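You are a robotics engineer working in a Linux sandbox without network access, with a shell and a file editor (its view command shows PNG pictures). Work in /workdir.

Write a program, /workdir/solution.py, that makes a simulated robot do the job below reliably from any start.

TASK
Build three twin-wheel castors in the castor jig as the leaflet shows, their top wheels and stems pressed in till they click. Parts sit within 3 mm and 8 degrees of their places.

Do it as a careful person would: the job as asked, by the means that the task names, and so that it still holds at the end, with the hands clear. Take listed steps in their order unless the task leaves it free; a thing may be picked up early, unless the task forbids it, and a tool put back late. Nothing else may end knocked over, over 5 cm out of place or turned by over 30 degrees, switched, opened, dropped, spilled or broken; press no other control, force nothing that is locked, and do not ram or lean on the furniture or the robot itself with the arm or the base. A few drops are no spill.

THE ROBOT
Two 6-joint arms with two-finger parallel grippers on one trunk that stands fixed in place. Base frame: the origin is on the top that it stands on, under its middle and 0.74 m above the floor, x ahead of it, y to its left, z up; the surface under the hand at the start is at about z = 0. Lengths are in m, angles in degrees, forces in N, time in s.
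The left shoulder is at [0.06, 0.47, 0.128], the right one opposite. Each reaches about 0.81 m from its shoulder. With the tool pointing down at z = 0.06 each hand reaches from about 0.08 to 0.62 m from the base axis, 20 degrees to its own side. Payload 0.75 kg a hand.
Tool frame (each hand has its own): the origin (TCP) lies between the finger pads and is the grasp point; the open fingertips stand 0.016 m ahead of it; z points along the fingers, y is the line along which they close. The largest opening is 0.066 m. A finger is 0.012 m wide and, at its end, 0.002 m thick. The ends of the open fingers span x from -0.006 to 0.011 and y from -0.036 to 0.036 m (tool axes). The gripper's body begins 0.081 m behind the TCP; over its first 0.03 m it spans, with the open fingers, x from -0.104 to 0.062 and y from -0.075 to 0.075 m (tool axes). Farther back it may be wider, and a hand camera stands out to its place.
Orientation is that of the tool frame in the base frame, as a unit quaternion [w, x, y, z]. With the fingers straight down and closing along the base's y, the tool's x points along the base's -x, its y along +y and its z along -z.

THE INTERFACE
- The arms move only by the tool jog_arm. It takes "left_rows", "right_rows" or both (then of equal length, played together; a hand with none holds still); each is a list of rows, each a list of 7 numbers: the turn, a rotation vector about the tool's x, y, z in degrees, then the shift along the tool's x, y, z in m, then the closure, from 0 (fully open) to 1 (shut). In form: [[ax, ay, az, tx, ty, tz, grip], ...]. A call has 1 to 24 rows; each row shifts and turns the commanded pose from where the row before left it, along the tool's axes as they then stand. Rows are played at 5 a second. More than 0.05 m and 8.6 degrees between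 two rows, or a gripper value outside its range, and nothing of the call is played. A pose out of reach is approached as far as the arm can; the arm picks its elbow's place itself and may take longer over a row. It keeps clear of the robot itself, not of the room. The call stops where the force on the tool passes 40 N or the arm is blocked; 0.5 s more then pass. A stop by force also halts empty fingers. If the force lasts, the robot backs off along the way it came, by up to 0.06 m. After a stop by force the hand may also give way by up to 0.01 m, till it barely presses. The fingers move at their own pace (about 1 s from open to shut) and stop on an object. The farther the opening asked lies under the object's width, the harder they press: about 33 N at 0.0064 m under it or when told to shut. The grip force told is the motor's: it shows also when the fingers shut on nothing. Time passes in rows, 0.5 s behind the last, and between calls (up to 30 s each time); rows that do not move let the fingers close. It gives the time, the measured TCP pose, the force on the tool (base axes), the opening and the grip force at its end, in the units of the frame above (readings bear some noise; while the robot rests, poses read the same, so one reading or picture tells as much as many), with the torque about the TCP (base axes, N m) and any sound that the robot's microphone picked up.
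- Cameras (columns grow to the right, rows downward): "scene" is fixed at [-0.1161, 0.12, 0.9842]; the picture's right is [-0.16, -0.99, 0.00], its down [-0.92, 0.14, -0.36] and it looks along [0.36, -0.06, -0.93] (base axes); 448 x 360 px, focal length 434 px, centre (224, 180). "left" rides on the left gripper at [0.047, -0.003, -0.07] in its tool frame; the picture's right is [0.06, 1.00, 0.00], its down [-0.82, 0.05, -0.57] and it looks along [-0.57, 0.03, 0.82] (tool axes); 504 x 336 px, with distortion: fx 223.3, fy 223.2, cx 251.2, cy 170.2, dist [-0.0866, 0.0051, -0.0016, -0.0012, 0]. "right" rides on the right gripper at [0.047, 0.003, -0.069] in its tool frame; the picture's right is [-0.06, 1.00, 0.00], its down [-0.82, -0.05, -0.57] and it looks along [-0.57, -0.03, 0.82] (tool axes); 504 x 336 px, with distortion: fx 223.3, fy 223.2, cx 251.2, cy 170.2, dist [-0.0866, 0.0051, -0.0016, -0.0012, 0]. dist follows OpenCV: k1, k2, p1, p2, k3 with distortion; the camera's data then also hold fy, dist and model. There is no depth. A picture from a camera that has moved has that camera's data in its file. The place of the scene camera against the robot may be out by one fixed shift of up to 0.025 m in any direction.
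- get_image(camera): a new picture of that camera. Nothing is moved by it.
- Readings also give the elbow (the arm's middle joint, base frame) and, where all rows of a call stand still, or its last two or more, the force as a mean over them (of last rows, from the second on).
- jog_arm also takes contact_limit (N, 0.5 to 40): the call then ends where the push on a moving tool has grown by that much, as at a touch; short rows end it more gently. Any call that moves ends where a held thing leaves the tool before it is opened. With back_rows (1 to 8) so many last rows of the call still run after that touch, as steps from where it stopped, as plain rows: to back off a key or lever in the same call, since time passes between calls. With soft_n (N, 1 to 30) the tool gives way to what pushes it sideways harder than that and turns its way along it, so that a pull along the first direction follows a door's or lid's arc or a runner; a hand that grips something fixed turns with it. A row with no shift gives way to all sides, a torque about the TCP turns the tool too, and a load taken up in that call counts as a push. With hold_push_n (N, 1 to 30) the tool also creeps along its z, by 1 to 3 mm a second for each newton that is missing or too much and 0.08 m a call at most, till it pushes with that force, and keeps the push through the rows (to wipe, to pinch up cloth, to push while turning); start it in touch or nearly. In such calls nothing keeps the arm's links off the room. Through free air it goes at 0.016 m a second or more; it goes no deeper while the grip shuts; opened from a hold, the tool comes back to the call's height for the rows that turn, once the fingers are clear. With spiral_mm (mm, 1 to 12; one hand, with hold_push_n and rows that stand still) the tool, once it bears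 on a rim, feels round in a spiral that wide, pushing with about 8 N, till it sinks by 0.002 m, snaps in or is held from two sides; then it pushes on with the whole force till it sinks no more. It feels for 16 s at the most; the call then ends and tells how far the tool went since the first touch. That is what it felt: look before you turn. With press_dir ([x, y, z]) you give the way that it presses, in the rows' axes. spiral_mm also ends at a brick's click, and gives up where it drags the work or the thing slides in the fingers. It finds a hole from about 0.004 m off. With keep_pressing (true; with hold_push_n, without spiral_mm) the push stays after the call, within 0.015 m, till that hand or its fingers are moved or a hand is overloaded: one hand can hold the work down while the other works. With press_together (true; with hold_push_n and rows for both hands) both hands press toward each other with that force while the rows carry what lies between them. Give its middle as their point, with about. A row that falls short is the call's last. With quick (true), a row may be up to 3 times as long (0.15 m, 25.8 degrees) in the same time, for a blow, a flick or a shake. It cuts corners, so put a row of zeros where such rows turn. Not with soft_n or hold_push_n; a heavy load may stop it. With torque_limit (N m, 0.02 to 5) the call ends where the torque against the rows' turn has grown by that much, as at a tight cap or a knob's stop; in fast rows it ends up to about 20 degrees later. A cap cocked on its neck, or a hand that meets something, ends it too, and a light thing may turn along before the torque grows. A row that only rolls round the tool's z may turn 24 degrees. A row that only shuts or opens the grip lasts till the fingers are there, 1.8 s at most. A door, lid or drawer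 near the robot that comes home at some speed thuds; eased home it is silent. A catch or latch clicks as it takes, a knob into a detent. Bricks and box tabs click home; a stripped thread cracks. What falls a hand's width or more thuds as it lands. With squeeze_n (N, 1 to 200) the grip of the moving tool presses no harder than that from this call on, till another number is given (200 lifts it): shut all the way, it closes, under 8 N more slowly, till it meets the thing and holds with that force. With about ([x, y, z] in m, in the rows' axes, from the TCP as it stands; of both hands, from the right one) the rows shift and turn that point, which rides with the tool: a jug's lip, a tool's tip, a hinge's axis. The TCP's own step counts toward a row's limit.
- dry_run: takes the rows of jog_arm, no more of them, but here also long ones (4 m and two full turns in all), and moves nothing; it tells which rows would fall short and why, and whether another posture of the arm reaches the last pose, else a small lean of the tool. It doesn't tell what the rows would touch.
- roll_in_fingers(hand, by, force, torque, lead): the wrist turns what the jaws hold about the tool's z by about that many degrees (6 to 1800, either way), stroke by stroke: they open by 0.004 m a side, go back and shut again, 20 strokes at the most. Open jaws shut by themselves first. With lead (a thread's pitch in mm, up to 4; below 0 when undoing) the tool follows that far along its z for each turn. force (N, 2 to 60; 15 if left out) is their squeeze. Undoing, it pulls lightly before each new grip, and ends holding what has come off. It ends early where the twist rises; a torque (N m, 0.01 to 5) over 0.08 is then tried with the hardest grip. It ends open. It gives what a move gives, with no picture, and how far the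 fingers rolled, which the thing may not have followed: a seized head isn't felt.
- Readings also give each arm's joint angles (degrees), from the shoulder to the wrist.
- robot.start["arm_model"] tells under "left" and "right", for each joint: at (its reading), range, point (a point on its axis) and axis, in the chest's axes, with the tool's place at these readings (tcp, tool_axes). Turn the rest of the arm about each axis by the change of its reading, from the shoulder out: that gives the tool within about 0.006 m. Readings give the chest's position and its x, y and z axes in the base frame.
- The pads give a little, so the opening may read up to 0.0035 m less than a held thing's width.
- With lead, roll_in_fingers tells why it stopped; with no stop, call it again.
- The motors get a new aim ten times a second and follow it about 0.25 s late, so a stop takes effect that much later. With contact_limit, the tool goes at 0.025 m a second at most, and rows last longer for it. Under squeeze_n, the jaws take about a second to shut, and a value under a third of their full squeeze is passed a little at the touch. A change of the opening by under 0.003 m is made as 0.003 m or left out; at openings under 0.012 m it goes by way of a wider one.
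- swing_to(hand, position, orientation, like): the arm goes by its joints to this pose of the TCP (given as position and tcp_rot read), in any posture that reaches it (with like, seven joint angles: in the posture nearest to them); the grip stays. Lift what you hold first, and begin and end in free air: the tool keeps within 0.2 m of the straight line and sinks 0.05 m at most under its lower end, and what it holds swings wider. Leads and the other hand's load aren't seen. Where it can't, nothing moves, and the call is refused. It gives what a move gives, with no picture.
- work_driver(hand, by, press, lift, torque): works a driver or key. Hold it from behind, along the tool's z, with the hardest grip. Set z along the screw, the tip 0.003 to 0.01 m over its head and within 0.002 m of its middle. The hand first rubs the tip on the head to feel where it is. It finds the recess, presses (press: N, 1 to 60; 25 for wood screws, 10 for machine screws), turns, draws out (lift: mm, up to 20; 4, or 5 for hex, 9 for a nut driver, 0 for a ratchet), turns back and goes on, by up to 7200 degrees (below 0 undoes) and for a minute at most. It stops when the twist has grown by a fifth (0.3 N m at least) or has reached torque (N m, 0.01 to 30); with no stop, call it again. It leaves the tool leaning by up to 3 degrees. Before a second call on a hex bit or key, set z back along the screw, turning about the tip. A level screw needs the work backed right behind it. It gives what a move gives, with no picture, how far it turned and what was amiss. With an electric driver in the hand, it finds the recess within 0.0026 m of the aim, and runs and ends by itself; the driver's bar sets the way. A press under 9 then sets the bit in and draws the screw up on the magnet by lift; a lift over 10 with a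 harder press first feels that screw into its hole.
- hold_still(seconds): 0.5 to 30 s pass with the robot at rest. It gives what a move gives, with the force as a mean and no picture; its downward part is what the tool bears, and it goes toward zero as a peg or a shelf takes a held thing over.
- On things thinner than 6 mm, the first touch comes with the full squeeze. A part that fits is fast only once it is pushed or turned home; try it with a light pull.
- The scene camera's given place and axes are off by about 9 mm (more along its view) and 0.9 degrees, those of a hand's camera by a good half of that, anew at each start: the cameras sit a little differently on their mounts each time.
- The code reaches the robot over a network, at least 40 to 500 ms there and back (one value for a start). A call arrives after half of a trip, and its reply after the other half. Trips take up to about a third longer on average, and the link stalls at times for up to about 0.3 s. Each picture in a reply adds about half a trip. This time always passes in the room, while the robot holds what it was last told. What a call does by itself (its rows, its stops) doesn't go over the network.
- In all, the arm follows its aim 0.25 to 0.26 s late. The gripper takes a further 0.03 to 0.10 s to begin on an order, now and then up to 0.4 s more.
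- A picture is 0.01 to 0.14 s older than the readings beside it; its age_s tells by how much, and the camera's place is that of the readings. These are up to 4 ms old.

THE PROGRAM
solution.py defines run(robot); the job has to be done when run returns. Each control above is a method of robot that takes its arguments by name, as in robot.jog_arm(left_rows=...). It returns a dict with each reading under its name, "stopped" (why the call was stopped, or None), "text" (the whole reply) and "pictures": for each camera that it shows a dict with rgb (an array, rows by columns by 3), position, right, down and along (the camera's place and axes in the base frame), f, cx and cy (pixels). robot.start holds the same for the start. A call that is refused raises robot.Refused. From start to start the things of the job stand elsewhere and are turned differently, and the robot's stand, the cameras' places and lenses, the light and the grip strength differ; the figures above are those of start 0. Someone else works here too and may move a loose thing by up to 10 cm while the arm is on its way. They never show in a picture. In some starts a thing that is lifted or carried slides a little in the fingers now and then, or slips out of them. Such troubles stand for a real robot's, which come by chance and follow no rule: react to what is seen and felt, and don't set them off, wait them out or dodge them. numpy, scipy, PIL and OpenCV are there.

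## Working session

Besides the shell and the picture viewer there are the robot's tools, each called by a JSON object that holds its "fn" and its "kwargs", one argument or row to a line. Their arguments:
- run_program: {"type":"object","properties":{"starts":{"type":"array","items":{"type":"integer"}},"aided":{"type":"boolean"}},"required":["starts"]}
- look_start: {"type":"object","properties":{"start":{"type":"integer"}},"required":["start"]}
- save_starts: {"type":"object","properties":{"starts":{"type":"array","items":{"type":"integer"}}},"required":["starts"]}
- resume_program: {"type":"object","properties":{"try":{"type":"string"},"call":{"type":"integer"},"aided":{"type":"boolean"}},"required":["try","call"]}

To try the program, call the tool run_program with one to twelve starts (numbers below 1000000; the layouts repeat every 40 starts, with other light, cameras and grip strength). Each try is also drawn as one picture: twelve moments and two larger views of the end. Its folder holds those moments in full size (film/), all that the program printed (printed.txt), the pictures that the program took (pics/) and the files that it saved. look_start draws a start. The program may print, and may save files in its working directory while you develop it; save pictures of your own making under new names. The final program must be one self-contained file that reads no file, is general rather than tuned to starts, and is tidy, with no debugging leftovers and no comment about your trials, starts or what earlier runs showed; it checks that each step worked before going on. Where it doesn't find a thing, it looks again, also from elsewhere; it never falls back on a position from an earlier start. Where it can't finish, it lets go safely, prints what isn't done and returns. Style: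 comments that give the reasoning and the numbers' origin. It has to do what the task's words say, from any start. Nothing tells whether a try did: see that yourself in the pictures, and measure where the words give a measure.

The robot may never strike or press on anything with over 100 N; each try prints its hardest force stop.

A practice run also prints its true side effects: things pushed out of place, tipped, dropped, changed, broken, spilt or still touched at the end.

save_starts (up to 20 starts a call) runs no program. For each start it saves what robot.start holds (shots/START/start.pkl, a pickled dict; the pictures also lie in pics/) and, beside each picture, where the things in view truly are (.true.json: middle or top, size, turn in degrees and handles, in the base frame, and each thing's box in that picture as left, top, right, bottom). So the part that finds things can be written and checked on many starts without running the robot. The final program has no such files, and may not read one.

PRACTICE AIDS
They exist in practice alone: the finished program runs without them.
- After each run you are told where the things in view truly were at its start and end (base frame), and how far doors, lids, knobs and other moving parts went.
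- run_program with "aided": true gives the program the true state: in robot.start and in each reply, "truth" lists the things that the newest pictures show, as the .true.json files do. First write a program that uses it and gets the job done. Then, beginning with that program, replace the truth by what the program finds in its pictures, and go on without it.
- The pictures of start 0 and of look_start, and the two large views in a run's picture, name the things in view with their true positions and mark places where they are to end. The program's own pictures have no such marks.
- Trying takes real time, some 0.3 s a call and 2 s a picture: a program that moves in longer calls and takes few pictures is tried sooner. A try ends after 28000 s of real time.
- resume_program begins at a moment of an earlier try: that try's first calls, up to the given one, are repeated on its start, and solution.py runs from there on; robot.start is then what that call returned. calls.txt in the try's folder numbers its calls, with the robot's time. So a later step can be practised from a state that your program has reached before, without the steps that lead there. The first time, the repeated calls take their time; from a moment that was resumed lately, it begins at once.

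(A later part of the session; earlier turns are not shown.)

```bash
cd /workdir && grep -v '^$' runs/019*/printed.txt | cut -c1-270 | head -100
```

```text
  look 3 right ji to yo bu yo 
plain 2 tip [1.67 1.02 0.26] off 20 2.5 [-4.3, -4.0, -2.3] 78.8 []
plain 8 tip [1.66 1.53 0.16] off 38 4.2 [-10.4, -4.0, -2.6] 80.1 []
plain 14 tip [ 1.74  2.13 -0.15] off 59 6.2 [-14.8, 2.5, 0.0] 81.3 []
plain 16 tip [ 1.74  2.33 -0.25] off 66 6.8 [-16.6, 3.0, -1.0] 82.5 []
plain 18 tip [ 1.65  2.42 -0.26] off 74 7.4 [-20.2, -0.8, -1.5] 83.7 []
plain 20 tip [ 1.64  2.62 -0.36] off 81 8.1 [-20.7, 2.8, -1.3] 84.9 []
22 the right arm was stopped: stopped in row 3 (right hand): the arm was blocked (hand on something outside); the commanded pose is now the measured one
hold 2 tip [1.85 0.56 0.39] off 20 2.6 [-1.5, 2.6, -0.9] 89.2 ['stops so far: 1']
hold 8 tip [1.74 1.05 0.17] off 38 4.2 [-8.9, -0.5, -2.7] 90.4 ['stops so far: 1']
hold 14 tip [ 1.54  1.44 -0.04] off 59 6.1 [-12.5, 7.0, -0.3] 91.6 ['stops so far: 1']
hold 16 tip [ 1.5   1.86 -0.1 ] off 67 7.2 [-28.1, -19.9, -1.7] 92.8 ['stops so far: 1']
hold 18 tip [ 1.38  1.85 -0.19] off 74 8.0 [-19.0, 3.2, 1.8] 94.1 ['stops so far: 1']
20 the right arm was stopped: stopped in row 3 (right hand): the arm was blocked (hand on something outside); the commanded pose is now the measured one
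quick 2 tip [1.61 1.22 0.74] off 20 2.7 [-4.8, -6.2, -2.6] 97.3 ['stops so far: 2']
quick 8 tip [1.63 1.75 0.65] off 38 4.2 [-9.3, -1.9, -1.3] 98.5 ['stops so far: 2']
quick 14 tip [1.61 2.25 0.45] off 59 6.2 [-13.6, 1.9, 2.6] 99.8 ['stops so far: 2']
quick 16 tip [1.49 2.41 0.32] off 67 6.9 [-19.8, -5.2, -0.2] 101.0 ['stops so far: 2']
quick 18 tip [1.5  2.51 0.31] off 74 7.5 [-18.4, 2.2, -0.5] 102.2 ['stops so far: 2']
quick 20 tip [1.5  2.71 0.21] off 81 8.2 [-22.6, -1.6, -1.3] 103.4 ['stops so far: 2']
22 the right arm was stopped: stopped in row 3 (right hand): the arm was blocked (hand on something outside); the commanded pose is now the measured one
```

```bash
cd /workdir && wc -l src/* && cat mk.sh && cat src/a_geometry.py src/b_shapes.py src/c_parts.py
```

```text
   69 src/a_geometry.py
  105 src/b_shapes.py
  139 src/c_parts.py
  159 src/d_view.py
   75 src/e_filter.py
   99 src/f_kinematics.py
  307 src/g_world.py
  138 src/h_arm.py
  170 src/i_planner.py
  229 src/j_job.py
 1490 total
#!/bin/bash
cat src/*.py devtail.py $1 > solution.py; python -m py_compile solution.py
import itertools

import cv2
import numpy as np
from scipy.ndimage import gaussian_filter1d
from scipy.spatial import ConvexHull
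from scipy.spatial.transform import Rotation

MM = 0.001
DEG = np.pi / 180
X, Y, Z = np.eye(3)


# ---------------------------------------------------------------------------------------------
# Poses are 4 x 4 matrices. A small change of a pose is (shift, rotation vector) in its own axes.
# ---------------------------------------------------------------------------------------------

def turn(vector):
    return cv2.Rodrigues(np.asarray(vector, float))[0]


def turn_vector(rotation):
    return Rotation.from_matrix(rotation).as_rotvec()


def pose(position=(0, 0, 0), rotation=np.eye(3)):
    matrix = np.eye(4)
    matrix[:3, :3], matrix[:3, 3] = rotation, position
    return matrix


def inverse(frame):
    return pose(-frame[:3, 3] @ frame[:3, :3], frame[:3, :3].T)


def apply(frame, points):
    return np.asarray(points) @ frame[:3, :3].T + frame[:3, 3]


def shifted(frame, shift):
    """The pose moved along the base's axes."""
    return pose(frame[:3, 3] + shift, frame[:3, :3])


def changed(frame, change):
    return frame @ pose(change[:3], turn(change[3:]))


def change_between(first, second):
    step = inverse(first) @ second
    return np.r_[step[:3, 3], turn_vector(step[:3, :3])]


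def unit(vectors):
    return vectors / (np.linalg.norm(vectors, axis=-1, keepdims=True) + 1e-12)


def heading(vector):
    return np.arctan2(vector[1], vector[0])


def wrapped(angle):
    return (angle + np.pi) % (2 * np.pi) - np.pi


def turn_onto(first, second):
    """The shortest rotation that takes one unit vector to another."""
    axis = np.cross(first, second)
    return turn(unit(axis) * np.arctan2(np.linalg.norm(axis), first @ second))


# ---------------------------------------------------------------------------------------------
# Shapes: the edges by which a thing is measured in a picture, and the solids by which it hides.
# ---------------------------------------------------------------------------------------------

BLUE, BRASS, DARK, PALE, EITHER, WOOD = range(6)  # materials; an edge of the kind EITHER is a mere change of brightness


class Shape:
    """Built from sizes in mm, kept in m.

    Polished steel looks like the table wherever it mirrors the table. Of a `polished` shape only
    the faces count that mirror the room above, which lies along its -x.
    """

    def __init__(self, polished=False):
        self.polished = polished
        # A row of `edges`: point, tangent, the normals of the two faces that meet there,
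        # the kind as an outline, the kind as a crease (-1: not used), the length it stands for.
        self.edges = np.zeros((0, 15))
        self.tubes = []
        self.solids = []
        self.corners = []

    def _add(self, points, tangents, face_a, face_b, outline, crease, length):
        columns = np.broadcast_arrays(points * MM, tangents, face_a, face_b, [outline, crease, length * MM])
        self.edges = np.vstack([self.edges, np.hstack(columns)])

    def line(self, start, end, face_a, face_b, count, outline=-1, crease=-1):
        start, end = np.array(start, float), np.array(end, float)
        along = (np.arange(count)[:, None] + .75) / (count + .5)
        self._add(start + along * (end - start), unit(end - start), face_a, face_b, outline, crease,
                  np.linalg.norm(end - start) / count)

    def circle(self, radius, z, slopes, outline=-1, crease=-1, centre=(0, 0)):
        """`slopes`: where the two faces look, in degrees (0 outward, 90 up, 180 inward)."""
        out = self.spokes(int(12 + 1.5 * radius))
        faces = [out * np.cos(slope * DEG) + Z * np.sin(slope * DEG) for slope in slopes]
        self._add(out * radius + [*centre, z], np.cross(Z, out), *faces, outline, crease, 2 * np.pi * radius / len(out))

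    def lathe(self, profile, outline):
        """A convex body turned round the z axis; `profile` holds (radius, z) from the bottom up."""
        sides = list(zip(profile, profile[1:]))
        slopes = [-90] + [np.arctan2(low[0] - high[0], high[1] - low[1]) / DEG for low, high in sides] + [90]
        for (radius, z), *pair in zip(profile, slopes, slopes[1:]):
            self.circle(radius, z, pair, outline)
        for (radius, bottom), (next_radius, top) in sides:
            if radius == next_radius and top - bottom > 5:  # a tube's outline depends on where it is seen from
                self.tubes.append((radius * MM, np.arange(bottom + 1.5, top - 1, 2) * MM, outline))
        self.solid(np.vstack([self.spokes(20) * radius + Z * z for radius, z in profile]))

    def solid(self, corners):
        corners = np.array(corners, float) * MM
        self.corners.append(corners)
        self.solids.append(np.unique(ConvexHull(corners).equations.round(7), axis=0))

    def prism(self, polygon, bottom, top):
        self.solid([(x, y, z) for x, y in polygon for z in (bottom, top)])

    @staticmethod
    def spokes(count):
        angles = np.arange(count) * 2 * np.pi / count
        return np.stack([np.cos(angles), np.sin(angles), 0 * angles], 1)

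    def edges_seen_from(self, eye):
        """Points, tangents, outward directions, kinds (-1: not to be seen) and lengths."""
        points, tangents, face_a, face_b, rest = np.split(self.edges, 5, axis=1)
        sight = unit(eye - points)

        def shows(face):
            facing = (sight * face).sum(1)
            return (facing > 0) & ((2 * facing * face[:, 0] < sight[:, 0]) | (not self.polished))

        sees_a, sees_b = shows(face_a), shows(face_b)
        kinds = np.where(sees_a & sees_b, rest[:, 1], np.where(sees_a | sees_b, rest[:, 0], -1))
        seen, other = np.where(sees_a[:, None], [face_a, face_b], [face_b, face_a])
        outward = other - seen * (seen * other).sum(1, keepdims=True)
        rows = [np.c_[points, tangents, outward, kinds, rest[:, 2]]]
        for radius, heights, kind in self.tubes:
            middle, half_width = heading(eye), np.arccos(min(1, radius / (np.hypot(*eye[:2]) + 1e-9)))
            if self.polished:
                middle, half_width = np.pi + wrapped(middle - np.pi) / 2, np.pi / 4
            for angle in (middle - half_width, middle + half_width):
                out = np.array([np.cos(angle), np.sin(angle), 0])
                rows.append([[*(out * radius + Z * z), *Z, *out, kind if half_width > .3 else -1, heights[1] - heights[0]]
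                             for z in heights])
        rows = np.vstack(rows)
        return rows[:, :3], rows[:, 3:6], rows[:, 6:9], rows[:, 9].astype(int), rows[:, 10]

    def hides(self, eye, points, margin):
        """Which lines of sight pass through a solid that is `margin` larger on all sides."""
        hidden = np.zeros(len(points), bool)
        for faces in self.solids:
            at_eye = faces[:, :3] @ eye + faces[:, 3] - margin
            slope = (points - eye) @ faces[:, :3].T + 1e-12
            crossing = -at_eye / slope
            enters = np.where(slope < 0, crossing, 0).max(1)
            leaves = np.where(slope > 0, crossing, 1).min(1)
            hidden |= np.maximum(enters, 0) < np.minimum(leaves, 1)
        return hidden

    def distances(self, points):
        """From each point to the nearest solid: below zero inside, and a little short off a corner."""
        return np.min([(points @ faces[:, :3].T + faces[:, 3]).max(1) for faces in self.solids], axis=0)


# ---------------------------------------------------------------------------------------------
# The things of the job. Their sizes (mm) are measured from close pictures of the parts.
# ---------------------------------------------------------------------------------------------

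NESTS = np.array([85, 0, -85]) * MM  # along the jig's y, from the robot's left to its right
PLATE_TOP = 11.8 * MM
PIN_TOP = 41.8 * MM                  # above the axle wheel's foot


def outline_of(polygon):
    """Each side of a counter-clockwise polygon as start, end and outward normal."""
    return [(a, b, unit(np.array([b[1] - a[1], a[0] - b[0], 0]))) for a, b in zip(polygon, polygon[1:] + polygon[:1])]


def rectangle(x_range, y_range):
    return [(x_range[i], y_range[j]) for i, j in ((0, 0), (1, 0), (1, 1), (0, 1))]


def wheel_shape(height, recess, pin=False):
    shape = Shape()
    shape.lathe([(23.5, 0), (24.85, 1.4), (24.85, height - .85), (24, height)], BLUE)
    shape.circle(recess, height, (90, 180), EITHER, EITHER)
    if pin:
        shape.lathe([(3.9, 13), (3.9, 40.6), (2.7, PIN_TOP / MM)], EITHER)
    return shape


def bush_shape():
    shape = Shape()
    shape.lathe([(6.85, .4), (6.85, 15), (5.5, 16.4)], BRASS)
    shape.circle(4.5, 16.4, (90, 180), EITHER, EITHER)
    return shape


def yoke_shape():
    """The origin is under the middle of the bore, and the socket looks along -x."""
    shape, top = Shape(), 15.9
    arc = [(27.8 * np.cos(angle * DEG), 27.8 * np.sin(angle * DEG)) for angle in range(180, 271, 15)]
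    polygon = [(-37.7, 27.3), (-37.8, 8.8), (-26.9, 7.25), *arc, (7.1, -26.7), (12.9, -.15), (11.3, 8.1), (1.8, 27.35)]
    sides = outline_of(polygon)
    for start, end, normal in sides:
        count = int(np.hypot(*np.subtract(end, start)) / 2.4)
        shape.line((*start, top), (*end, top), Z, normal, count, DARK)
        shape.line((*start, .5), (*end, .5), -Z, normal, count, DARK)
    for corner in (0, 1, 10, 13):
        shape.line((*polygon[corner], 0), (*polygon[corner], top), sides[corner - 1][2], sides[corner][2], 6, DARK)
    shape.circle(7.5, top, (90, 180), EITHER, EITHER)
    shape.prism(polygon[2:], 0, top)
    shape.prism(polygon[:3] + polygon[-1:], 0, top)
    return shape


def stem_shape():
    """The origin is the middle, and z points to the plain end, which goes into the socket."""
    shape = Shape(polished=True)
    shape.lathe([(3.5, -20.6), (5.25, -18.85), (5.25, .65)], PALE)
    shape.lathe([(8, .65), (8, 2.7)], EITHER)
    shape.lathe([(4.75, 2.7), (4.75, 18.85), (3, 20.6)], PALE)
    return shape


def jig_shape():
    """The origin is on the table under the middle nest, and the posts stand towards -x."""
    shape, top, plate = Shape(), 11.6, rectangle((-49.8, 39.65), (-139.7, 139.7))
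    for start, end, normal in outline_of(plate):
        count = int(np.hypot(*np.subtract(end, start)) / 3.5)
        shape.line((*start, top), (*end, top), Z, normal, count, PALE, PALE)
        shape.line((*start, .7), (*end, .7), -Z, normal, count // 2, EITHER)
    shape.prism(plate, 0, top)
    for y in NESTS / MM:
        shape.circle(29.9, 17.9, (90, 0), EITHER, EITHER, (0, y))
        shape.circle(27.15, 17.9, (90, 180), EITHER, EITHER, (0, y))
        shape.circle(29.9, top, (-90, 0), EITHER, -1, (0, y))
        shape.circle(25.7, top, (-90, 180), EITHER, -1, (0, y))
        for y_range in ((y + 5.8, y + 7.6), (y + 28.6, y + 32)):
            post = rectangle((-37.8, -31.5), y_range)
            sides = outline_of(post)
            for corner in range(4):
                shape.line((*post[corner], 14), (*post[corner], 31), sides[corner - 1][2], sides[corner][2], 6, EITHER)
            shape.prism(post, top, 36)
    return shape


def leaflet_shape():
    """A card that leans back on a prop. The origin is the middle of its foot, and it faces -x."""
    shape, face = Shape(), unit(np.array([-265, 0, 135]))
    shape.line((0, -210, 0), (0, 210, 0), face, -Z, 50, PALE)
    for y in (-210, 210):
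        shape.line((0, y, 0), (45, y, 88), face, unit(np.sign(y) * Y - 9 * face), 15, PALE)
    shape.solid([(x, y, z) for x, z in ((0, 0), (135, 265), (193, 0)) for y in (-210, 210)])
    return shape


def finger_shape(side):
    """A wedge in the tool's axes, as it stands when shut, with the slide that carries it."""
    shape, mirror = Shape(), np.array([1, side, 1])

    def corner(behind_tip, camera_side, outer):
        return mirror * [8.2 + .21 * behind_tip if camera_side else -1.8 - .353 * behind_tip,
                         2 + .42 * behind_tip if outer else .1 * behind_tip, 16 - behind_tip]

    shape.line(corner(0, 0, 0), corner(46, 0, 0), -side * Y, -X, 30, DARK)
    shape.line(corner(0, 1, 0), corner(0, 0, 0), -side * Y, Z, 6, DARK)
    shape.line(corner(0, 1, 1), corner(26, 1, 1), X, mirror * [0, .8, .6], 20, DARK, DARK)
    shape.solid([corner(*choice) for choice in itertools.product((0, 85), (0, 1), (0, 1))])
    shape.solid([mirror * choice for choice in itertools.product((0, 20), (14, 38), (-27, -60))])
    return shape


def robot_furniture():
    """The camera's mast and the two arms' feet."""
    shape = Shape()
    for x, y, radius, top in [(0, 0, 55, 30), (0, 0, 28, 600)] + [(60, y, *size) for y in (-470, 470) for size in ((115, 25), (80, 200))]:
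        shape.prism(Shape.spokes(12)[:, :2] * radius + [x, y], 0, top)
    return shape


class Kind:
    """`rests`: the poses in which it may be met, up to a turn about the vertical."""

    def __init__(self, name, shape, colour, rests=(), symmetric=False):
        self.name, self.shape, self.colour, self.rests, self.symmetric = name, shape, colour, rests, symmetric
        corners = np.vstack(shape.corners)
        self.corners, self.height = corners, corners[:, 2].max()
        self.middle = (corners.min(0) + corners.max(0)) / 2
        self.radius = np.linalg.norm(corners - self.middle, axis=1).max()


IN_RACK = pose(Z * 21.4 * MM, turn(Y * 90 * DEG))
AXLE_WHEEL = Kind("axle wheel", wheel_shape(14.8, 21, pin=True), BLUE, [pose()], True)
SNAP_WHEEL = Kind("top wheel", wheel_shape(14.2, 21.9), BLUE, [pose()], True)
BUSH = Kind("bush", bush_shape(), BRASS, [pose()], True)
YOKE = Kind("yoke", yoke_shape(), DARK, [pose()])
STEM = Kind("stem", stem_shape(), PALE, [IN_RACK], True)
JIG = Kind("jig", jig_shape(), PALE)
LEAFLET = Kind("leaflet", leaflet_shape(), PALE)
FINGERS = {side: Kind("finger", finger_shape(side), DARK) for side in (-1, 1)}
```

```bash
cd /workdir && cat src/h_arm.py src/j_job.py
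```

```text
# ---------------------------------------------------------------------------------------------
# Moving an arm
# ---------------------------------------------------------------------------------------------

ROW_GRAIN = spread(.1, .01)                       # the robot rounds each row to this
STIFFNESS = np.array([80, 265, 220, 50, 55, 25])  # N m per radian, from the joints' lag under a known push


class Setback(Exception):
    """A step has not worked; it may be tried again."""


def hand_pose(tips, yaw=0, lean=0):
    """The tool's pose with its fingertips at a point, its camera looking along `yaw`, and leaning that way."""
    rotation = turn(Z * yaw) @ turn(-Y * lean) @ DOWN
    return pose(np.asarray(tips) - rotation @ TIPS, rotation)


class Arm(ArmModel):
    """Moves an arm whose joints hang behind their commands by their load and their friction."""

    def __init__(self, robot, side, world):
        super().__init__(side, world.belief)
        self.robot, self.world = robot, world
        self.read(robot.start)
        self.command, self.closure = self.reading, 0
        self.trim = np.zeros(6)  # what the joints need beyond their usual lead, in about this posture
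        self.held, self.heard = None, ""

    def look(self):
        look = Look(self.world, self, self.robot.get_image(camera=self.side)["pictures"][self.side])
        self.calibrated = self.calibrated or look.find_jig()
        if self.calibrated:
            look.take_in()
        return look

    def lead(self, joints, directions):
        """How far each command has to lie from where its joint is to stop; with no direction, to rest unstrained."""
        load = weight_levers(joints)[1]
        droop = np.array([0, .15 + .92 * load, .55, 0, 0, 0]) * DEG
        friction = np.array([.3, .22 + .44 * load, .48, .12, .15, .3]) * DEG
        return directions * friction - droop + self.trim

    def aim(self, joints, directions=np.zeros(6)):
        return shifted(chain(joints + self.lead(joints, directions))[2], self.shoulder)

    def play(self, commands, **options):
        """Sends commanded poses as rows."""
        rows = []
        for command in commands:
            step = change_between(self.command, command)
            count = int(max(np.linalg.norm(step[:3]) / .045, np.linalg.norm(step[3:]) / (8.4 * DEG))) + 1
            for left in range(count, 0, -1):
                step = np.round(change_between(self.command, command) / left / ROW_GRAIN) * ROW_GRAIN
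                rows.append([*map(float, step[3:] / DEG), *map(float, step[:3]), self.closure])
                self.command = changed(self.command, step)
        for first in range(0, len(rows), 24):
            self.reply = self.robot.jog_arm(**{self.side + "_rows": rows[first:first + 24]}, **options)
            self.read(self.reply)
            self.heard += str(self.reply.get("heard") or "")
            if self.reply["stopped"]:
                self.command = self.reading  # the robot does the same at a stop
                raise Setback(f"the {self.side} arm was stopped: {self.reply['stopped']}")

    def swing(self, tool):
        """Goes by the joints, in free air. It also sets the commanded pose, which rows only change."""
        self.command = self.aim(self.joints_for(tool))
        *vector, w = Rotation.from_matrix(self.command[:3, :3]).as_quat().tolist()
        self.read(self.robot.swing_to(hand=self.side, position=self.command[:3, 3].tolist(), orientation=[w, *vector]))

    def line(self, start, end, step):
        """Poses on a straight line. The hand turns the way that keeps the wrist's roll within its range."""
        def parts(tool):
            lean = turn_onto(-Z, tool[:3, 2])
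            waist = heading(tool[:3, 3] - LINKS[2] * tool[:3, 2] - self.shoulder)
            return np.r_[tool[:3, 3], turn_vector(lean), waist + wrapped(heading(-lean.T @ tool[:3, 0]) - waist)]

        first, last = parts(start), parts(end)
        count = int(max(np.linalg.norm((last - first)[:3]) / step, np.linalg.norm((last - first)[3:]) / (7 * DEG))) + 1
        return [pose(between[:3], turn(between[3:6]) @ turn(Z * between[6]) @ DOWN)
                for between in np.linspace(first, last, count + 1)[1:]]

    def drive(self, path):
        """Leads each joint along a path by its friction, and then lets it rest, so that it doesn't creep on."""
        commands, directions, before = [], np.zeros(6), self.joints
        self.trim *= np.exp(-2 * np.linalg.norm(path[-1] - before))
        for joints in path:
            directions = np.clip(directions + (joints - before) / (.02 * DEG), -1, 1)
            commands.append(self.aim(joints, directions))
            before = joints
        self.play(commands + commands[-1:] * 2 + [self.aim(before)])

    def move(self, *tools, step=.035):
        corners = [self.tool(), *tools]
        path = [self.joints_for(tool) for pair in zip(corners, corners[1:]) for tool in self.line(*pair, step)]
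        self.drive([joints for joints in path if np.isfinite(joints).all()] or [self.joints])

    def set_opening(self, opening):
        self.closure = float(np.clip(1 - opening / FULL_OPENING, 0, 1))
        self.play([self.command] * 3)

    def relax(self):
        self.play([self.aim(self.joints)] * 2)

    def error(self, target, point, joints=None):
        tool = self.tool(joints)
        return np.r_[apply(target, point) - apply(tool, point), turn_vector(target[:3, :3] @ tool[:3, :3].T)]

    def steer(self, target, tolerance, point, push=np.zeros(3)):
        """One small move to a pose, judged at a point of the tool, there pushing with a force (N).

        Each start of a joint scatters by nearly a millimetre, so as few as possible are moved, and
        friction holds the others. Returns by how much each has fallen short.
        """
        miss = self.error(target, point)
        jacobian = np.stack([(miss - self.error(target, point, self.joints + nudge)) / 1e-5 for nudge in np.eye(6) * 1e-5], 1)
        weights = np.repeat([3, 1], 3) / tolerance
        choices = [[3, 4, *more] for count in range(5) for more in itertools.combinations((1, 0, 5, 2), count)]
        for moving in choices[-1:] if push.any() else choices:
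            step = np.zeros(6)
            step[moving] = np.linalg.lstsq(jacobian[:, moving] * weights[:, None], miss * weights, rcond=None)[0]
            if (abs(miss - jacobian @ step) < .7 * tolerance).all():
                break
        wanted, strain = self.joints + step, push @ jacobian[:3] / STIFFNESS
        directions = np.clip((step + strain) / (np.array([.05, .05, .1, .2, .3, .2]) * DEG), -1, 1)
        aims = solve_chain(shifted(self.command, -self.shoulder))
        aims[moving] = (wanted + strain + self.lead(wanted, directions))[moving]
        self.play([shifted(chain(aims)[2], self.shoulder)] * 2)
        return (wanted - self.joints) * (step != 0)

    def settle(self, target, tolerance, point=TIPS):
        """Steers in free air till the pose is met, and learns from what is missed each time."""
        for _ in range(6):
            if (abs(self.error(target, point)) < tolerance).all():
                break
            self.trim += .3 * np.clip(self.steer(target, tolerance, point), -.5 * DEG, .5 * DEG)


# ---------------------------------------------------------------------------------------------
# The job
# ---------------------------------------------------------------------------------------------

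# Fingertip x and y, and the camera's yaw and lean, for the left hand; the right one mirrors them. The fingers
# leave a strip of 0.18 m in view, and these strips cover what the arms reach. The yaws tell the wrist's errors.
SURVEY = [(.21, .10, 0, 0), (.25, .12, -90, 0), (.30, .15, -180, 0), (.25, .40, 0, 0), (.36, .28, 0, 0),
          (.13, .22, -180, 10), (.38, .03, 0, 5), (.42, .33, 0, 18)]
SURVEY_HEIGHT = .29  # above the leaflet's top edge
HOVER_HEIGHT = .055  # above any loose part


class Seat:
    """A part's place on the part that carries it, the way it comes from, and how far out it first meets something."""

    def __init__(self, carrier, place, way, entry, free_till=0, press=None):
        self.carrier, self.place, self.way, self.press = carrier, place, way, press
        self.entry, self.free_till = entry * MM, free_till * MM


SEATS = {  # in the leaflet's order
    AXLE_WHEEL: Seat(JIG, pose(Z * PLATE_TOP), Z, 6.5),
    BUSH: Seat(AXLE_WHEEL, pose(Z * 14.8 * MM), Z, 27),
    YOKE: Seat(AXLE_WHEEL, pose(Z * 14.8 * MM), Z, 27),
    SNAP_WHEEL: Seat(AXLE_WHEEL, pose(Z * 31.6 * MM), Z, 10.5, 1.2, -Z),
    STEM: Seat(YOKE, pose(np.array([-40.5, 18, 8]) * MM, IN_RACK[:3, :3]), -X, 18, 7.5, X - .3 * Z),
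}


class Castor:
    """A nest and what has been built in it."""

    def __init__(self, name, jig, offset):
        self.name, self.offset, self.parts = name, offset, {JIG: jig}

    def local(self, kind):
        return shifted(SEATS[kind].place, Y * self.offset * (kind is AXLE_WHEEL))

    def goal(self, kind):
        return self.parts[SEATS[kind].carrier].pose() @ self.local(kind)

    def nearby(self, kind):
        """What the fingers have to come close to in fitting a part."""
        return [thing for thing in self.parts.values() if thing.kind is not JIG or kind is STEM]


def tolerance(kind, aside, along, way=Z):
    """How closely a hand is steered (mm). The turn of a round part about its axis hardly matters."""
    return spread(aside + (along - aside) * abs(way), 1 + 3 * abs(way) * (kind.symmetric and (kind is not STEM or way[0] != 0)))


class Job:
    def __init__(self, robot):
        self.world = World()
        self.arms = [Arm(robot, side, self.world) for side in ("left", "right")]
        self.planner = Planner(self.world, self.arms)
        self.castors = []

    def begin(self):
        for arm in self.arms:
            arm.swing(pose([*arm.reading[:2, 3], SURVEY_HEIGHT + .02], DOWN))
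            arm.move(self.parking(arm))
        for arm in self.arms:
            for view in SURVEY[:3]:
                self.survey(arm, view)
        for arm in self.arms[::-1]:
            for view in SURVEY[3:]:
                if any(len(self.world.loose(kind)) < 3 for kind in GRASPS):
                    self.survey(arm, view)
        self.castors = [Castor(name, self.world.jig, offset) for name, offset in zip(("left", "middle", "right"), NESTS)]

    @staticmethod
    def parking(arm):
        return hand_pose([.26, .5 * arm.sign, SURVEY_HEIGHT])

    def survey(self, arm, view):
        x, y, yaw, lean = view
        self.travel(arm, hand_pose([x, y * arm.sign, SURVEY_HEIGHT], yaw * arm.sign * DEG, lean * DEG))
        arm.look()

    def travel(self, arm, target):
        for other in self.arms:
            if other is not arm and np.linalg.norm((other.tool() - self.parking(other))[:3, 3]) > .05:
                other.move(*self.planner.route(other, self.parking(other)))
        arm.move(*self.planner.route(arm, target))

    def add_part(self, kind, castors):
        thing, castor, arm, grasp, direct = self.planner.choose(kind, castors)
        self.pick(arm, thing, grasp)
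        if direct:
            self.fit(arm, castor)
        else:
            self.set_down(arm, castor)

    def pick(self, arm, thing, grasp):
        kind = thing.kind
        chosen = self.planner.best_spin(arm, grasp, thing.pose(), [thing])[1]

        def tool(raised=0):
            return shifted(grasp.on(thing.pose(), chosen), Z * raised)

        def look():
            if thing not in arm.look().measured:
                self.world.lose(thing)
            if thing not in self.world.loose(kind):
                raise Setback(f"the {kind.name} is not where it was")

        hover = HOVER_HEIGHT - apply(tool(), TIPS)[2]
        arm.closure = 1 - grasp.opening / FULL_OPENING
        self.travel(arm, tool(hover))
        look()
        if (self.planner.clearance([tool(), tool(.015)], grasp.opening, [thing]) < 0 or not arm.reaches(tool())
                or (abs(arm.error(tool(hover), TIPS)) > spread(20, 20)).any()):
            raise Setback(f"the {kind.name} has to be taken another way")
        over = apply(thing.pose(), kind.corners)[:, 2].max() + 3 * MM - apply(tool(), TIPS)[2]
        arm.move(tool(over), step=.01)
        arm.settle(tool(over), tolerance(kind, 1.5, 4))
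        if over > .017:
            arm.move(tool(4 * MM), step=6 * MM)
        arm.settle(tool(), tolerance(kind, 2, 3))
        look()
        arm.settle(tool(), tolerance(kind, .6 if kind is STEM else 1, 1))
        arm.set_opening(0)
        if not -4.5 * MM < arm.opening - grasp.width < 1.5 * MM:  # the pads give by up to 3.5 mm
            arm.set_opening(grasp.opening)
            raise Setback(f"the fingers have not closed well on the {kind.name}")
        self.world.hand_to(thing, arm, covariance_of(spread(.7, 1.5)))
        self.world.square_in_fingers(thing, inverse(grasp.on(pose(), chosen)))
        arm.held = thing
        arm.move(shifted(arm.tool(), Z * .025), step=8 * MM)
        arm.look()

    def fit(self, arm, castor):
        thing, kind, seat = arm.held, arm.held.kind, SEATS[arm.held.kind]
        spin = self.planner.best_spin(arm, grasp_of(thing), castor.goal(kind), castor.nearby(kind) + [thing])[1]
        if spin is None:
            raise Setback(f"the {kind.name} can't be fitted as it is held")

        def tool(gap):
            return shifted(grasp_of(thing).on(castor.goal(kind), spin), way() * gap)

        def way():
            return castor.parts[seat.carrier].pose()[:3, :3] @ seat.way

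        def nose():
            return apply(thing.local.value, Z * kind.height * (kind is STEM))

        self.travel(arm, tool(seat.entry + 10 * MM))
        arm.look()
        arm.settle(tool(seat.entry + 3 * MM), tolerance(kind, .8, 1.5, seat.way), nose())
        gap = self.slide_in(arm, tool, way(), nose(), seat.free_till)
        if gap > seat.free_till + 1.8 * MM:
            arm.relax()
            arm.move(tool(seat.entry + 10 * MM), step=5 * MM)
            raise Setback(f"the {kind.name} has not gone in")
        if kind is STEM:
            self.grip_shank(arm, castor, gap)
        if seat.press is not None and not self.press(arm, tool, way(), nose(), seat.press):
            arm.relax()
            raise Setback(f"the {kind.name} has not clicked")
        self.world.seat(thing, castor.parts[seat.carrier], castor.local(kind), on_table(castor.local(kind), .4, 1.5 * (kind is YOKE)))
        castor.parts[kind] = thing
        self.world.belief.loosen(castor.parts[AXLE_WHEEL].local, on_table(pose(), .4, 0))
        self.let_go(arm)

    @staticmethod
    def slide_in(arm, tool, way, nose, end):
        """Moves a part in by steps till its gap is `end` or it sticks under a light push. Returns the gap."""
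        def gap():
            return -arm.error(tool(0), nose)[:3] @ way

        stalls = 0
        for _ in range(16):
            before = gap()
            arm.steer(tool(before - np.clip(before - end + 1.5 * MM, 2 * MM, 5.5 * MM)),
                      tolerance(arm.held.kind, .5, 1, way.round()), nose, -way * 1.5 * stalls)
            stalls = stalls + 1 if before - gap() < MM else 0
            if gap() < end + (1.8 if stalls else .5) * MM or stalls > 3:
                break
        return gap()

    def grip_shank(self, arm, castor, gap):
        """Fingers on the collar meet the yoke before the stem is home, so they take it again behind the collar."""
        stem, tool = arm.held, arm.tool()
        arm.relax()
        arm.set_opening(grasp_of(stem).opening)
        arm.held = None
        self.world.seat(stem, castor.parts[YOKE], shifted(castor.local(STEM), -X * gap), covariance_of(spread(.5, 2)))
        arm.settle(shifted(tool, -9.5 * MM * stem.pose()[:3, 2]), tolerance(STEM, .8, 1.2, X))
        arm.look()
        arm.set_opening(0)
        print("shank", arm.opening)
        self.world.hand_to(stem, arm, 0)
        arm.held = stem

    @staticmethod
    def press(arm, tool, way, nose, direction):
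        """Pushes harder by steps till the click is heard. Push fits take 24 N at the most."""
        arm.heard = ""
        for force in range(4, 33, 4):
            gap = -arm.error(tool(0), nose)[:3] @ way
            arm.steer(tool(gap - MM), tolerance(arm.held.kind, .5, 1, way.round()), nose, direction * force)
            if "snap" in arm.heard or "click" in arm.heard:
                return True
        return False

    def set_down(self, arm, castor):
        thing = arm.held
        frame = self.planner.resting_place(arm, castor)
        spin = self.planner.best_spin(arm, grasp_of(thing), frame, [thing])[1]

        def tool(gap):
            return shifted(grasp_of(thing).on(frame, spin), Z * gap)

        self.travel(arm, tool(HOVER_HEIGHT))
        arm.look()
        arm.move(tool(4 * MM), step=.01)
        self.push_home(arm, tool, Z, thing.local.value[:3, 3], SEATS[AXLE_WHEEL])
        self.world.seat(thing, None, frame, on_table(frame, 2, 3))
        self.let_go(arm)

    def let_go(self, arm):
        thing, arm.held = arm.held, None
        arm.relax()
        arm.set_opening(grasp_of(thing).opening)
        arm.move(shifted(arm.tool(), Z * .04), step=.01)
        return thing in arm.look().measured
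```

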